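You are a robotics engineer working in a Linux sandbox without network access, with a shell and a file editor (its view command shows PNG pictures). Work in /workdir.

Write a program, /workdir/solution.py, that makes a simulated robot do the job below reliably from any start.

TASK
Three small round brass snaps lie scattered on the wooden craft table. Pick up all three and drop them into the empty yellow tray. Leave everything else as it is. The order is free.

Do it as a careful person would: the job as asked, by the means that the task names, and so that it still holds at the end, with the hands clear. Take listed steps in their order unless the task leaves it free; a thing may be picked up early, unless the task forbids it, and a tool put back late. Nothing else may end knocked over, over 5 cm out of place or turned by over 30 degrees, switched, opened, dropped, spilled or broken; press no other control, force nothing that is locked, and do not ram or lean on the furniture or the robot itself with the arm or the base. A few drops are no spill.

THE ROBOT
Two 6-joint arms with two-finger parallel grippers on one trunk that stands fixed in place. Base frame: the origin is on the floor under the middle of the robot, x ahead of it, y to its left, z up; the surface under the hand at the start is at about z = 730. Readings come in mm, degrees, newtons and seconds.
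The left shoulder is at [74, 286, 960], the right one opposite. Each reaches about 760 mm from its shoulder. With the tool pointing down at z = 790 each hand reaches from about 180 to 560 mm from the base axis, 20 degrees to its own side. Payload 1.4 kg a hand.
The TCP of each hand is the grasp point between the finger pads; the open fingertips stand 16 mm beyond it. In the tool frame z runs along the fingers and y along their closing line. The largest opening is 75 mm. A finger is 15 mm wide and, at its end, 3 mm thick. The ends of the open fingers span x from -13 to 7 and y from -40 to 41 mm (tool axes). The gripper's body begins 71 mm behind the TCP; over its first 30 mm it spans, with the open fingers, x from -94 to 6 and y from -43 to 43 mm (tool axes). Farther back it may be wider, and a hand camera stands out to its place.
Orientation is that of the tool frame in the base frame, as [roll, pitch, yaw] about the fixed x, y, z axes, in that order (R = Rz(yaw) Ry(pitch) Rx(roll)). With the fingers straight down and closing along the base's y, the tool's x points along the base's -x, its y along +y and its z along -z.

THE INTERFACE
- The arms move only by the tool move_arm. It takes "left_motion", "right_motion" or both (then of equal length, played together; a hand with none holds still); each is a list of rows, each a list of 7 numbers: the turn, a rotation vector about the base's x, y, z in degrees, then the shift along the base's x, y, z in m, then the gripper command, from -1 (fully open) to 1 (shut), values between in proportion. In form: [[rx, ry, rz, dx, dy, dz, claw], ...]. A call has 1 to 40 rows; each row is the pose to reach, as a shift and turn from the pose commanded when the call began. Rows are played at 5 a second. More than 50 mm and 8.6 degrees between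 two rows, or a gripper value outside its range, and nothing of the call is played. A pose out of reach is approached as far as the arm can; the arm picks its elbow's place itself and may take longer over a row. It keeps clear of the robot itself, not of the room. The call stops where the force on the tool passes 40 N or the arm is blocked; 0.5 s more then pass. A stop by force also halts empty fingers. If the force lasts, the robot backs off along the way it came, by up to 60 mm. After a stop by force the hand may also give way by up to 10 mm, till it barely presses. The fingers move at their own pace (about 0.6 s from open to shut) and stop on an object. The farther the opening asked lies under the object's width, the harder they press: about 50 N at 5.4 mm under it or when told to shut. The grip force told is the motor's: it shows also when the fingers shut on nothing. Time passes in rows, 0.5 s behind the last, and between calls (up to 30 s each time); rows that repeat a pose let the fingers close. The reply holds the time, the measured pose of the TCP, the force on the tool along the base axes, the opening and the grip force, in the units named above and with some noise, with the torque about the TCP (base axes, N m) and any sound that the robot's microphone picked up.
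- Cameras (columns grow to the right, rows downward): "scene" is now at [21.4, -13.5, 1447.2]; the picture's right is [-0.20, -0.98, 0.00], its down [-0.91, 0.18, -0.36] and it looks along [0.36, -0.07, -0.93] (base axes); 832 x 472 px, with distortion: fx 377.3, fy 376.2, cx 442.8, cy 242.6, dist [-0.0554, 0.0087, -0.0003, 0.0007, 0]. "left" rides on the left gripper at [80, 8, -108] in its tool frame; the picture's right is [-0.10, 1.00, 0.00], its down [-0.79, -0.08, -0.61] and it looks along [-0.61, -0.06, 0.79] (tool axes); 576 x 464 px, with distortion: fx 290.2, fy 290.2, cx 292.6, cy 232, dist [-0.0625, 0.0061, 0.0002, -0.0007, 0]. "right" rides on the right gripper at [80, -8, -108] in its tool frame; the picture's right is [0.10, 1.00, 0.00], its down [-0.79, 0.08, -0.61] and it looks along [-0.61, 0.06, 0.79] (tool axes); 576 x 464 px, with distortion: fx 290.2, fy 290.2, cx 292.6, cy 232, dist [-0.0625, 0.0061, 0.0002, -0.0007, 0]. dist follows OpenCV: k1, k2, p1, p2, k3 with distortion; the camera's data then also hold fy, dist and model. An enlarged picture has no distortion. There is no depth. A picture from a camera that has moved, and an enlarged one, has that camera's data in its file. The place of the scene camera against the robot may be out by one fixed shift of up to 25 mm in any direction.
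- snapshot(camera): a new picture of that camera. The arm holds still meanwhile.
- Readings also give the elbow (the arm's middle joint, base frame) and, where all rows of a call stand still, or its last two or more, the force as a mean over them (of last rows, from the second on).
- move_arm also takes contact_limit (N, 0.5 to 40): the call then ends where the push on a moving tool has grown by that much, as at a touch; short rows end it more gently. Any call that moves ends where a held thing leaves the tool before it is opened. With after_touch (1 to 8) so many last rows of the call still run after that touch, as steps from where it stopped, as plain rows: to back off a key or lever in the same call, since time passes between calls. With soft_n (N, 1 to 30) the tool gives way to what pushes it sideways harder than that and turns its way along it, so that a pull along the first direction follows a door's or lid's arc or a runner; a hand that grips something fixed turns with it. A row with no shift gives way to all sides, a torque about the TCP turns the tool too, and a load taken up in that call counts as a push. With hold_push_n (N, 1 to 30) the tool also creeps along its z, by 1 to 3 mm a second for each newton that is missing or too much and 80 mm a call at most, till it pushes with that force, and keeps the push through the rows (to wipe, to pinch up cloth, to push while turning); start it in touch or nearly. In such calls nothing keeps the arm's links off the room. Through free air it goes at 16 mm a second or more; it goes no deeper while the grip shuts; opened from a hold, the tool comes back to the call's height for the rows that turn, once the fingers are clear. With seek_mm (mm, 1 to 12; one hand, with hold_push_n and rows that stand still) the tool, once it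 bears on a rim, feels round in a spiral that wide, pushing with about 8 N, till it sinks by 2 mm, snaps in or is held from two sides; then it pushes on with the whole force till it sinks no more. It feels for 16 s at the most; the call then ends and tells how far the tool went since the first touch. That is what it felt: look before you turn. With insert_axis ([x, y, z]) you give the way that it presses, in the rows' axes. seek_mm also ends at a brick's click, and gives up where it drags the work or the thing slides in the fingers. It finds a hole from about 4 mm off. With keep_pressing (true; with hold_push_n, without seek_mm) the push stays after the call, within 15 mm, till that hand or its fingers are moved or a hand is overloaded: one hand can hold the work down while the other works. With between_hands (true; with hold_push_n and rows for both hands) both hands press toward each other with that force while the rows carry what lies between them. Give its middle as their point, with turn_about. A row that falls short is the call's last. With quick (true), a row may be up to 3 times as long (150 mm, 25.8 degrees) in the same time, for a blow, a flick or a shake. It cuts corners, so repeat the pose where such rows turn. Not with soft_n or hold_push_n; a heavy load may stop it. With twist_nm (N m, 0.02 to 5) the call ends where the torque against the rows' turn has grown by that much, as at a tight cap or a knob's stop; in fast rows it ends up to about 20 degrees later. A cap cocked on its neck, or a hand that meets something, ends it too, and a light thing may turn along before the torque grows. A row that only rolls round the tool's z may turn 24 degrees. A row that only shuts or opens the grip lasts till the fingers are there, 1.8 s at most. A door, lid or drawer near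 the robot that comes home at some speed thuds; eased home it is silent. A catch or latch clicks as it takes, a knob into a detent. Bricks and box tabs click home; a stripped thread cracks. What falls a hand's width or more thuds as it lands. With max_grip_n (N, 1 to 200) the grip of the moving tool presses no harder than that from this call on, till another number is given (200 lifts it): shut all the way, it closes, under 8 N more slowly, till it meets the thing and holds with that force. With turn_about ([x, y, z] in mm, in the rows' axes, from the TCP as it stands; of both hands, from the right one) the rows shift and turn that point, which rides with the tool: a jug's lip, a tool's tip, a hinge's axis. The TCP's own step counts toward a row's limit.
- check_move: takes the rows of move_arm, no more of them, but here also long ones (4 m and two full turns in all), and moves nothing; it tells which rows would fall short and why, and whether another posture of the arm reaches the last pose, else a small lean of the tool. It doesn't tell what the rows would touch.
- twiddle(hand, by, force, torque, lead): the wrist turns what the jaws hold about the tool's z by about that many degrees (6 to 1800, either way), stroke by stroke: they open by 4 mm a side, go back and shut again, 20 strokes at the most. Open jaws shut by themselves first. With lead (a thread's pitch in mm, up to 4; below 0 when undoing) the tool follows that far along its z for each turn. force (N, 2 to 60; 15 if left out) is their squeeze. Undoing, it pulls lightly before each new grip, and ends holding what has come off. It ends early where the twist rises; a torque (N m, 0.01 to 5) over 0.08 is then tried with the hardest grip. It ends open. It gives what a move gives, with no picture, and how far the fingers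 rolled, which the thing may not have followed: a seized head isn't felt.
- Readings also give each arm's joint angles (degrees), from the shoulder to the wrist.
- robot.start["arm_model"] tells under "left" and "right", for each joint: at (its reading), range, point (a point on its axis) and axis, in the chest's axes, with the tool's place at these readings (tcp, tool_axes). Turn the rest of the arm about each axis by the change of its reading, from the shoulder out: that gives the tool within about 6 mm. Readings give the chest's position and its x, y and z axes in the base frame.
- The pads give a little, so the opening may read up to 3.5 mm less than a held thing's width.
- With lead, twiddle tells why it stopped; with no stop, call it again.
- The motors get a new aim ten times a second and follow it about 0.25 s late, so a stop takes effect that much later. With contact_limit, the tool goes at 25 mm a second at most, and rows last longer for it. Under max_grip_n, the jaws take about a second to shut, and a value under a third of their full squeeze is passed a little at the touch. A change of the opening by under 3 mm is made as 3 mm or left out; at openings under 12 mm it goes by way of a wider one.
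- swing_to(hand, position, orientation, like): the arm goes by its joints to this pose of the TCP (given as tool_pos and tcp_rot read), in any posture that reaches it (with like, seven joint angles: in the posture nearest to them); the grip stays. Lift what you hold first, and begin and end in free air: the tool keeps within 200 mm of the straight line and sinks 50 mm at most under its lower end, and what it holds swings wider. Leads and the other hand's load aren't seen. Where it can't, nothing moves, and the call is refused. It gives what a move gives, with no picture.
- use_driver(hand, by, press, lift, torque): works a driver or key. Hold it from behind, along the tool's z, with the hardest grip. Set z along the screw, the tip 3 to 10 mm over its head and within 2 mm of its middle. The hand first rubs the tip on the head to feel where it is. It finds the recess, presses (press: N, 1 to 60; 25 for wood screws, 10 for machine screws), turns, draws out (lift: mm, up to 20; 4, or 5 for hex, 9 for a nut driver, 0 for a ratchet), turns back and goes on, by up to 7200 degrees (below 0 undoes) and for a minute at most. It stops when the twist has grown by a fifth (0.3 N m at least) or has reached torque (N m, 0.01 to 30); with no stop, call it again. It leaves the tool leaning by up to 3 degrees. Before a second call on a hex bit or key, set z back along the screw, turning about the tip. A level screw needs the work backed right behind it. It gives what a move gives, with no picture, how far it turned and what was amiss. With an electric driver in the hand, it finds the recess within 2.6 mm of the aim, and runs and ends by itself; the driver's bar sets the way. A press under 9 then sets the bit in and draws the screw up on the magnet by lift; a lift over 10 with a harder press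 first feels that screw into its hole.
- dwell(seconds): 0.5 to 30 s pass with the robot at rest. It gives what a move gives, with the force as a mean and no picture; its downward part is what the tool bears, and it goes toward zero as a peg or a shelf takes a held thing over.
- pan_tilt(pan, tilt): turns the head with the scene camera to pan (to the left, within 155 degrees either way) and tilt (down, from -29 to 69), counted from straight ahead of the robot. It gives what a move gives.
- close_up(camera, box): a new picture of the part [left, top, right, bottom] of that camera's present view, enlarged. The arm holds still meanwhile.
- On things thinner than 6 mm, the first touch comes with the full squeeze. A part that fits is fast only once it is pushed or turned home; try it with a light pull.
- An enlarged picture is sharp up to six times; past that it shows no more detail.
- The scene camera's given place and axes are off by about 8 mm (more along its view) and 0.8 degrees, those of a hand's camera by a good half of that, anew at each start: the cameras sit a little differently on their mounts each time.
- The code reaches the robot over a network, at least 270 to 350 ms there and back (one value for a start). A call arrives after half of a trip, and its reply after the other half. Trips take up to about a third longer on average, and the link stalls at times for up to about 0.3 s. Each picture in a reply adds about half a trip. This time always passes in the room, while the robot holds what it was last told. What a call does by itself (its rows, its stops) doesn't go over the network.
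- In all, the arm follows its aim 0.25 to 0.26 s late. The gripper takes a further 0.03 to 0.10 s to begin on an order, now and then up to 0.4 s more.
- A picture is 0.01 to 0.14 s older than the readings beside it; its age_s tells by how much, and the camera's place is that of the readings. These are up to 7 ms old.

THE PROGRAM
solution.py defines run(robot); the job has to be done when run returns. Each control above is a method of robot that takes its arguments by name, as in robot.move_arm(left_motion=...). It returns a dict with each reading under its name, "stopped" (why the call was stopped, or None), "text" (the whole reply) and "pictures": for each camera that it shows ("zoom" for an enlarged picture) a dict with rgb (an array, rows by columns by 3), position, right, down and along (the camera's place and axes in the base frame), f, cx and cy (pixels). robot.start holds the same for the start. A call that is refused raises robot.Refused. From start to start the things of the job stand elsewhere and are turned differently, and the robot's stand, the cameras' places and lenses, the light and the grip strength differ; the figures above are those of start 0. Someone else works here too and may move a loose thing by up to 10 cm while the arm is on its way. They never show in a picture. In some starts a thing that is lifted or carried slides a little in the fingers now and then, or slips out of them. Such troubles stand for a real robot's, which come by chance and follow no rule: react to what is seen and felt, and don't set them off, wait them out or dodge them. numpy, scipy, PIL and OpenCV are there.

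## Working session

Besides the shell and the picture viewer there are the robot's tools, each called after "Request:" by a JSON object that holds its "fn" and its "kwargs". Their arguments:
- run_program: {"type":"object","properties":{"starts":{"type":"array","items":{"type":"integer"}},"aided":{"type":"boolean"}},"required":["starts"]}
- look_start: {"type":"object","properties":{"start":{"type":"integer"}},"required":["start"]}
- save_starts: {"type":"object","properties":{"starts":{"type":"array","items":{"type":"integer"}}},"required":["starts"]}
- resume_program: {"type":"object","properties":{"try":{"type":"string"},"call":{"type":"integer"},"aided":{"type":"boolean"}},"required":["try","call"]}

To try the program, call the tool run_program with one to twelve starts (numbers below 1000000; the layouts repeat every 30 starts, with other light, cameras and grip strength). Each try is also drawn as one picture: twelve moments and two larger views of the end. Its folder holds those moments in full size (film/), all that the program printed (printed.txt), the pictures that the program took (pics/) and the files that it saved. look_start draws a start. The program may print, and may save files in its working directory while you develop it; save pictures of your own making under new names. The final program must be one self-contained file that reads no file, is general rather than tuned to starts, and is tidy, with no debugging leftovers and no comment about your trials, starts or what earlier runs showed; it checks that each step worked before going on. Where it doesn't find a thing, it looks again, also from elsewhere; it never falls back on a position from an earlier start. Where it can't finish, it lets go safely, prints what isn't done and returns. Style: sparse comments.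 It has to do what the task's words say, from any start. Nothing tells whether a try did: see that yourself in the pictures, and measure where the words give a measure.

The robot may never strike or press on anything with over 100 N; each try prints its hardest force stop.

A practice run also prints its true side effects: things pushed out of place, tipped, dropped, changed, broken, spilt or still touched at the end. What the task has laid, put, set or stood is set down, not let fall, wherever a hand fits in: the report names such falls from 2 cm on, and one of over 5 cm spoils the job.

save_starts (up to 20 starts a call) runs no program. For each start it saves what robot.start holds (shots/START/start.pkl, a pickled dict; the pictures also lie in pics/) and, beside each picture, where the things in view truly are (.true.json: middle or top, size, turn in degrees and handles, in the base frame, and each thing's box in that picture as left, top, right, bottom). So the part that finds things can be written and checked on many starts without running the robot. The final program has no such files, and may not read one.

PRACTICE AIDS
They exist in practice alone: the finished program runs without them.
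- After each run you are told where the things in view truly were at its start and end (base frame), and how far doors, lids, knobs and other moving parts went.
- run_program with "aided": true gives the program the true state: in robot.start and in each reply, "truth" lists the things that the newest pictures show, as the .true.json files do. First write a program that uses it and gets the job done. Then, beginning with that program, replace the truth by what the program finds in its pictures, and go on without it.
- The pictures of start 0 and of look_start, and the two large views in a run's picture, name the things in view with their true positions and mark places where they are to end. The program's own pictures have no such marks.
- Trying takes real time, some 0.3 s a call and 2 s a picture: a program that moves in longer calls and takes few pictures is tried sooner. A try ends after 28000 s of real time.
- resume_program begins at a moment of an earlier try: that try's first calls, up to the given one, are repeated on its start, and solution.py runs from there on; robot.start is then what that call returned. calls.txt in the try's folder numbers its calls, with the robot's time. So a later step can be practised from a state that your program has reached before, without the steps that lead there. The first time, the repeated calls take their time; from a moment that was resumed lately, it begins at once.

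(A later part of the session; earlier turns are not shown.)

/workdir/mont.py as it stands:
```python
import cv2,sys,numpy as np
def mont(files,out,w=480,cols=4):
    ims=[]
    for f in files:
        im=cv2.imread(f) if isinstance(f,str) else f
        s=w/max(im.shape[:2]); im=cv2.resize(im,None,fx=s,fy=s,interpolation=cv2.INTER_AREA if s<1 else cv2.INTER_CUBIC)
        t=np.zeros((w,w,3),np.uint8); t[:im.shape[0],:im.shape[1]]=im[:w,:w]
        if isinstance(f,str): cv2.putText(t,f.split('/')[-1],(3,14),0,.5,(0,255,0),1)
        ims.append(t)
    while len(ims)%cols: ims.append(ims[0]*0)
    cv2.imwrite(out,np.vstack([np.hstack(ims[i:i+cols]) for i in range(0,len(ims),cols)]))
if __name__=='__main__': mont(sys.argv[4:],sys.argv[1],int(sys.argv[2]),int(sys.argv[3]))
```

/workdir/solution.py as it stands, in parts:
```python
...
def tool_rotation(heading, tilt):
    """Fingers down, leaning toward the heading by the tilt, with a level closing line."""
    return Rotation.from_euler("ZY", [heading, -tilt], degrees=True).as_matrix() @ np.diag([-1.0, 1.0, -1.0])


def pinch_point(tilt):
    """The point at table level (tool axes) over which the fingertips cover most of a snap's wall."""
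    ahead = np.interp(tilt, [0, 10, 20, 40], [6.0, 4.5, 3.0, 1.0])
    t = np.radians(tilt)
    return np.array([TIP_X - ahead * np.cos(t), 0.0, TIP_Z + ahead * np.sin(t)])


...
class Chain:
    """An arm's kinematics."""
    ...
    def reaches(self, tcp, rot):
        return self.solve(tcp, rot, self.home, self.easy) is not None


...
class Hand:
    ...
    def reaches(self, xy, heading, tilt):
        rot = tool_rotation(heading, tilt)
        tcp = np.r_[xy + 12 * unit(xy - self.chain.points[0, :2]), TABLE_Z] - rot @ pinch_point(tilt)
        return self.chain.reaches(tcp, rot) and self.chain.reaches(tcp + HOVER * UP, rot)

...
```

```bash
cd /workdir && python3 - <<'EOF'
import pickle,numpy as np
np.set_printoptions(precision=2,suppress=True,linewidth=200)
for s,side in ((0,'right'),(11,'left')):
    T=pickle.load(open(f'runs/007_start{s}/trace.pkl','rb'))[side]
    for g in (0,0.15,0.3,0.5,0.7,1):
        lags=np.array([[-.2,-.75,-.5,-.2,-.15,-.2],[.15,.55,.2,.35,.2,.25]]);E=[[] for _ in range(6)]
        for want,got,lead,lag,err,step,free in T:
            if not free: continue
            for j in range(6):
                if abs(got[j])>0.1 and got[j]*want[j]>0:
                    w=int(got[j]>0);E[j].append(lag[j]-lags[w,j]);lags[w,j]+=g*np.clip(lag[j]-lags[w,j],-.5,.5)
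        print(s,g,np.array([np.sqrt(np.mean(np.square(e))) for e in E]))
    for t in T[2:16]: print(t[5],t[6],'want',t[0][1:4],'got',t[1][1:4],'lead',t[2][1:4],'lag',t[3][1:4],'err',t[4])
EOF
```

```text
0 0 [0.18 0.16 0.21 0.25 0.17 0.14]
0 0.15 [0.14 0.14 0.22 0.26 0.16 0.14]
0 0.3 [0.14 0.14 0.22 0.27 0.17 0.15]
0 0.5 [0.14 0.15 0.23 0.29 0.17 0.15]
0 0.7 [0.15 0.16 0.24 0.3  0.18 0.16]
0 1 [0.16 0.18 0.28 0.33 0.2  0.17]
10 True want [ 3.05  0.68 -4.09] got [ 3.11  0.95 -4.14] lead [ 0.6   0.4  -0.15] lag [ 0.54  0.13 -0.11] err [-2.02 -0.02 -1.06]
4 True want [ 1.78  0.12 -2.15] got [ 1.92  0.07 -1.8 ] lead [ 0.56  0.21 -0.12] lag [ 0.42  0.26 -0.46] err [-1.68 -0.23 -0.5 ]
3 False want [ 2.26  0.43 -3.12] got [ 1.35 -0.01 -1.12] lead [ 0.46  0.25 -0.36] lag [ 1.37  0.69 -2.36] err [-1.48  1.07  6.3 ]
12 True want [-3.86 -0.85  4.71] got [-4.15 -0.75  4.7 ] lead [-0.85 -0.37  0.35] lag [-0.56 -0.47  0.36] err [0.3  0.1  1.21]
5 False want [ 4.49  0.8  -5.09] got [ 4.02  0.89 -5.1 ] lead [ 0.46  0.25 -0.36] lag [ 0.94  0.16 -0.35] err [ 1.1 -0.4  2.2]
12 True want [-8.89 -3.01 11.9 ] got [-8.59 -3.36 12.35] lead [-0.64 -0.44  0.36] lag [-0.94 -0.09 -0.09] err [-0.3   0.1  -0.28]
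10 True want [ 2.89  1.8  -5.39] got [ 3.01  1.97 -5.67] lead [ 0.46  0.25 -0.36] lag [ 0.34  0.07 -0.08] err [-0.47 -0.33 -1.13]
10 True want [ 3.76  1.51 -5.37] got [ 3.75  1.25 -5.26] lead [ 0.38  0.12 -0.16] lag [ 0.39  0.39 -0.28] err [ 1.53 -0.1   0.97]
10 True want [ 4.02  1.22 -4.93] got [ 4.01  1.12 -4.96] lead [ 0.39  0.31 -0.24] lag [ 0.4   0.41 -0.21] err [ 0.87 -0.21  0.4 ]
4 True want [ 2.26  0.57 -2.66] got [ 2.11  0.81 -2.81] lead [ 0.39  0.38 -0.22] lag [ 0.55  0.14 -0.07] err [-0.66  0.27  0.13]
3 False want [ 3.18  0.18 -3.29] got [ 1.91  0.31 -2.21] lead [ 0.5   0.21 -0.12] lag [ 1.77  0.08 -1.2 ] err [-0.76  0.07  5.23]
12 True want [-4.76 -0.89  5.66] got [-4.91 -0.72  5.32] lead [-0.85 -0.2   0.04] lag [-0.71 -0.37  0.38] err [ 0.5 -0.2  0.4]
5 False want [ 5.35  0.77 -5.81] got [ 4.74  0.88 -5.51] lead [ 0.5   0.21 -0.12] lag [ 1.1   0.1  -0.42] err [0.5 1.6 2.5]
12 True want [-11.14  -3.24  14.38] got [-11.28  -3.41  14.78] lead [-0.75 -0.32  0.28] lag [-0.62 -0.15 -0.12] err [0.   0.4  1.02]
11 0 [0.12 0.24 0.31 0.31 0.19 0.14]
11 0.15 [0.11 0.22 0.33 0.32 0.15 0.14]
11 0.3 [0.11 0.23 0.34 0.33 0.15 0.14]
11 0.5 [0.11 0.24 0.35 0.34 0.15 0.14]
11 0.7 [0.12 0.25 0.36 0.35 0.17 0.15]
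11 1 [0.13 0.27 0.39 0.38 0.19 0.16]
10 True want [ 1.36  1.48 -3.49] got [ 1.3   1.64 -3.54] lead [ 0.62  0.17 -0.17] lag [ 0.69  0.01 -0.12] err [-0.44  0.4  -0.12]
4 True want [ 1.02  0.52 -1.54] got [ 0.84  0.81 -1.76] lead [ 0.67  0.06 -0.14] lag [ 0.84 -0.23  0.08] err [-0.08  0.46  0.18]
3 False want [ 1.64  0.2  -1.73] got [ 0.88  0.27 -0.94] lead [ 0.79 -0.14  0.02] lag [ 1.55 -0.21 -0.77] err [-0.98 -0.94  5.98]
12 True want [-2.32 -1.13  3.45] got [-2.27 -1.12  3.38] lead [-0.73 -0.6   0.35] lag [-0.78 -0.61  0.42] err [ 0.  -0.3 -0.5]
5 False want [ 2.48  1.18 -3.66] got [ 2.37  0.83 -3.3 ] lead [ 0.79 -0.14  0.02] lag [ 0.9   0.21 -0.34] err [ 0.9 -0.4  2.3]
12 True want [-5.01 -4.09  9.1 ] got [-4.56 -4.65  9.42] lead [-0.77 -0.61  0.4 ] lag [-1.22 -0.04  0.08] err [ 0.4  0.4 -1.2]
10 True want [ 1.41  1.23 -3.53] got [ 1.76  0.51 -3.16] lead [ 0.79 -0.14  0.02] lag [ 0.44  0.58 -0.35] err [1.88 0.21 0.36]
10 True want [ 2.15  2.4  -4.47] got [ 2.17  2.06 -4.14] lead [ 0.54  0.21 -0.24] lag [ 0.53  0.55 -0.57] err [ 0.67 -0.58  1.19]
10 True want [ 2.28  1.33 -3.57] got [ 1.95  1.64 -3.79] lead [ 0.53  0.45 -0.47] lag [ 0.85  0.14 -0.25] err [-0.17 -1.66  1.33]
4 True want [ 1.69  0.08 -1.54] got [ 2.01  0.18 -1.19] lead [ 0.76  0.23 -0.32] lag [ 0.44  0.13 -0.67] err [-3.23  0.78 -3.19]
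3 False want [ 1.48  0.25 -2.5 ] got [ 0.65  0.09 -0.84] lead [ 0.54  0.16 -0.57] lag [ 1.36  0.32 -2.22] err [-2.73  0.48  5.91]
12 True want [-2.7  -0.71  3.42] got [-2.93 -0.26  2.99] lead [-1.08 -0.26  0.17] lag [-0.86 -0.71  0.6 ] err [-0.3   1.2   0.07]
5 False want [ 3.18  0.31 -3.29] got [ 2.75  0.73 -3.98] lead [ 0.54  0.16 -0.57] lag [ 0.97 -0.26  0.12] err [1.7 0.6 2.2]
12 True want [-6.52 -2.72  9.24] got [-6.68 -2.34  9.02] lead [-0.93 -0.57  0.47] lag [-0.76 -0.95  0.69] err [-1.   -0.1  -0.37]
```

```bash
cd /workdir && ls runs/006_start0/pics/*.png | tr '\n' ' ' | sed 's#runs/006_start0/pics/##g'; python3 mont.py pics/m.png 380 4 runs/006_start11/pics/{057_right,060_right,063_right,070_zoom}.png $(ls runs/006_start0/pics/*_right.png | sed -n '3,5p') $(ls runs/006_start0/pics/*_zoom.png | head -1)
```

```text
000_left.png 000_right.png 000_scene.png 005_scene.png 006_zoom.png 008_right.png 011_zoom.png 013_zoom.png 018_scene.png 019_zoom.png 021_right.png 024_zoom.png 026_zoom.png 028_zoom.png 039_zoom.png 042_right.png 044_right.png 051_scene.png 052_zoom.png 054_right.png 057_zoom.png 059_zoom.png 062_zoom.png 076_zoom.png 079_right.png 081_right.png 084_right.png 090_scene.png 091_zoom.png 093_left.png 096_zoom.png 098_zoom.png 100_zoom.png 106_scene.png 107_zoom.png 109_left.png 111_zoom.png 115_scene.png 116_zoom.png 118_left.png 120_zoom.png 124_scene.png 125_zoom.png 127_left.png 129_zoom.png 132_zoom.png 134_zoom.png 
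```

View /workdir/pics/m.png

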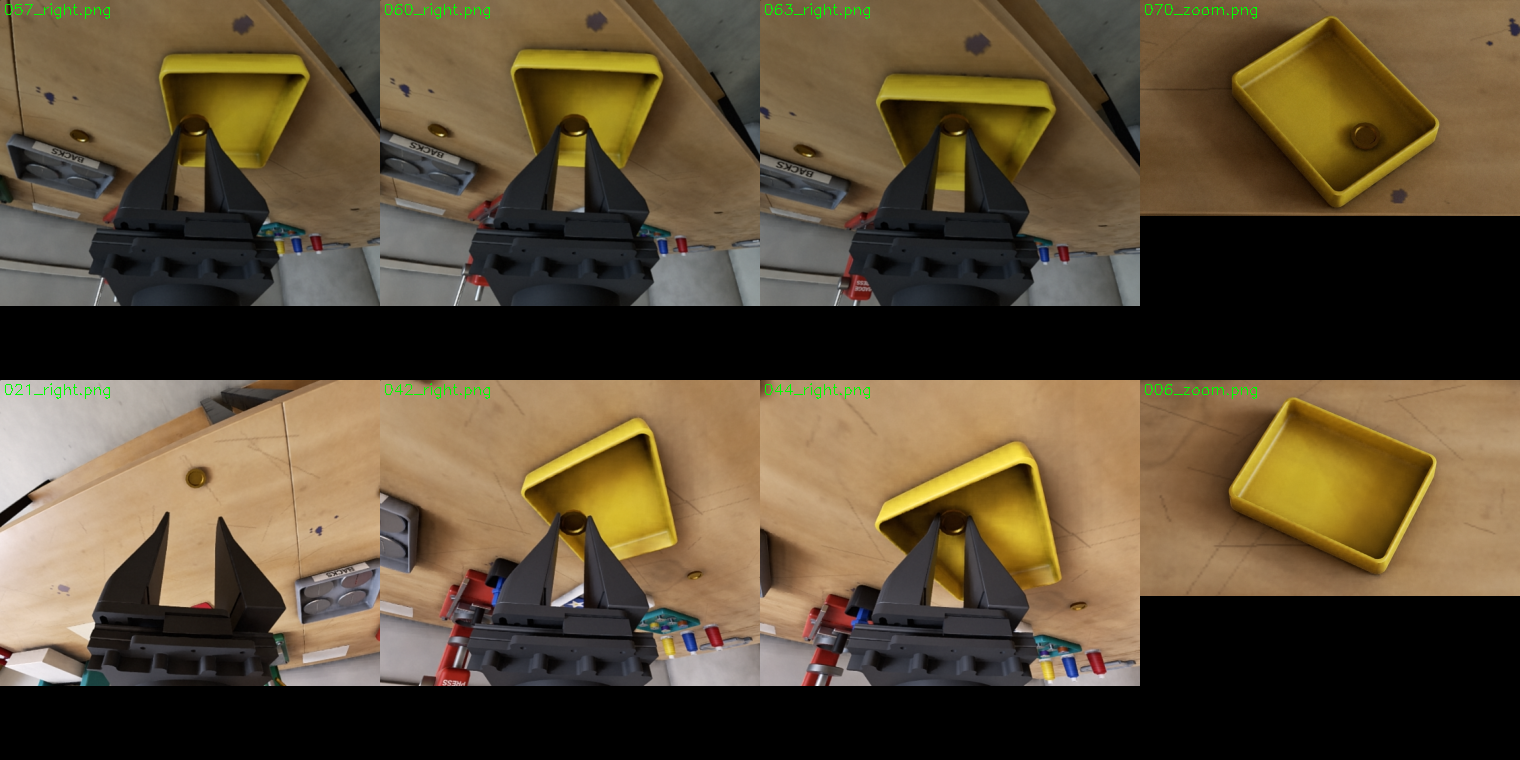

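```bash
cd /workdir && cat > t5.py <<'EOF'
import json,glob,pickle,numpy as np
import solution as S
np.set_printoptions(precision=0,suppress=True,linewidth=200)
st=pickle.load(open('shots/0/start.pkl','rb'))
C=S.Chain(st['arm_model']['right'],np.array(st['chest position']))
for el in (30,42):
  C.easy[2,0]=el;out=[]
  for t in (0,5,10,15,20,25,30,35,40):
    rot=S.tool_rotation(0,t);r=300
    while all(C.reaches(np.array([60+r,-300,730.+h])-rot@S.pinch_point(t),rot) for h in (0,70)): r+=5
    r0=300
    while r0>50 and all(C.reaches(np.array([60+r0,-300,730.+h])-rot@S.pinch_point(t),rot) for h in (0,70)): r0-=10
    out.append((t,r0,r))
  print(el,out)
import re
for s in range(30):
    th={}
    for f in glob.glob(f'shots/{s}/pics/*.true.json'):
        for t in json.load(open(f))['things']: th[(t['name'],tuple(t['centre']))]=t
    sn=[np.array(k[1][:2]) for k in th if k[0]=='brass snap'];tr=[np.array(k[1][:2]) for k in th if k[0]=='badge tray'][0]
    cup=[np.array(k[1][:2]) for k in th if k[0]=='pen cup'];pb=[np.array(k[1][:2]) for k in th if k[0]=='pin back tray']
    if not cup and pb: cup=[pb[0]+[-10,200]]
    sh=np.array([[60,300],[60,-300]])
    def seg(p,a,b): u=np.clip((p-a)@(b-a)/((b-a)@(b-a)),0,1);return np.linalg.norm(a+u*(b-a)-p)
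    print(s,'tray',tr,np.linalg.norm(sh-tr,axis=1),'snap r',np.array([np.linalg.norm(sh-x,axis=1).min() for x in sn]),'cup',cup[:1],np.array([seg(cup[0],x,tr) for x in sn]) if cup else '')
EOF
python3 t5.py
```

```text
30 [(0, 100, 480), (5, 120, 500), (10, 140, 525), (15, 160, 545), (20, 180, 570), (25, 210, 590), (30, 230, 615), (35, 250, 635), (40, 270, 655)]
42 [(0, 100, 470), (5, 120, 490), (10, 140, 515), (15, 160, 535), (20, 180, 555), (25, 210, 580), (30, 230, 600), (35, 250, 625), (40, 270, 645)]
0 tray [466.  -8.] [510. 500.] snap r [441. 398. 314.] cup [array([650., -50.])] [189. 188. 189.]
1 tray [475.  89.] [466. 569.] snap r [449. 521. 493.] cup [array([700.,  50.])] [228. 199. 221.]
2 tray [448. -42.] [517. 466.] snap r [430. 552. 480.] cup [] 
3 tray [382. -98.] [512. 380.] snap r [526. 334. 413.] cup [] 
4 tray [478.  14.] [506. 523.] snap r [352. 429. 406.] cup [] 
5 tray [540. -51.] [595. 541.] snap r [479. 515. 536.] cup [] 
6 tray [479. -49.] [545. 488.] snap r [334. 453. 290.] cup [array([650., -50.])] [171. 169. 171.]
7 tray [533.   2.] [559. 561.] snap r [386. 332. 359.] cup [] 
8 tray [369.  64.] [389. 477.] snap r [473. 412. 329.] cup [array([650.,  50.])] [203. 262. 280.]
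9 tray [457. -54.] [532. 467.] snap r [457. 447. 412.] cup [] 
10 tray [ 369. -131.] [530. 352.] snap r [309. 442. 287.] cup [array([650., -50.])] [290. 281. 292.]
11 tray [490. -69.] [567. 488.] snap r [471. 582. 529.] cup [] 
12 tray [508.  27.] [525. 555.] snap r [369. 481. 497.] cup [] 
13 tray [481.  52.] [489. 549.] snap r [431. 498. 387.] cup [] 
14 tray [482.  30.] [501. 536.] snap r [406. 338. 386.] cup [array([650.,   0.])] [171. 171. 171.]
15 tray [408.  72.] [416. 509.] snap r [371. 463. 418.] cup [array([700.,   0.])] [301. 248. 271.]
16 tray [497. -70.] [573. 494.] snap r [538. 533. 485.] cup [] 
17 tray [498. -50.] [561. 504.] snap r [488. 369. 297.] cup [array([650., -50.])] [152. 152. 152.]
18 tray [502. -70.] [576. 498.] snap r [528. 362. 471.] cup [array([700.,   0.])] [172. 210. 210.]
19 tray [ 433. -107.] [552. 420.] snap r [415. 445. 339.] cup [array([700.,   0.])] [255. 288. 288.]
20 tray [452. 108.] [436. 566.] snap r [511. 396. 473.] cup [array([700.,   0.])] [257. 254. 224.]
21 tray [516. -56.] [579. 517.] snap r [530. 570. 453.] cup [array([750.,  50.])] [201. 234. 257.]
22 tray [455. -36.] [519. 475.] snap r [484. 479. 476.] cup [] 
23 tray [522. -36.] [571. 532.] snap r [539. 472. 451.] cup [] 
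24 tray [459. -78.] [550. 457.] snap r [385. 554. 313.] cup [array([700.,   0.])] [244. 155. 253.]
25 tray [467.  79.] [463. 556.] snap r [403. 448. 400.] cup [array([650.,  50.])] [185. 181. 185.]
26 tray [401.  26.] [437. 472.] snap r [386. 453. 453.] cup [array([700.,   0.])] [299. 254. 275.]
27 tray [419. -48.] [500. 439.] snap r [424. 538. 325.] cup [array([650.,  50.])] [206. 153. 251.]
28 tray [449. -25.] [507. 476.] snap r [380. 429. 483.] cup [array([700.,  50.])] [257. 262. 257.]
29 tray [506.  54.] [509. 569.] snap r [402. 581. 488.] cup [] 
```

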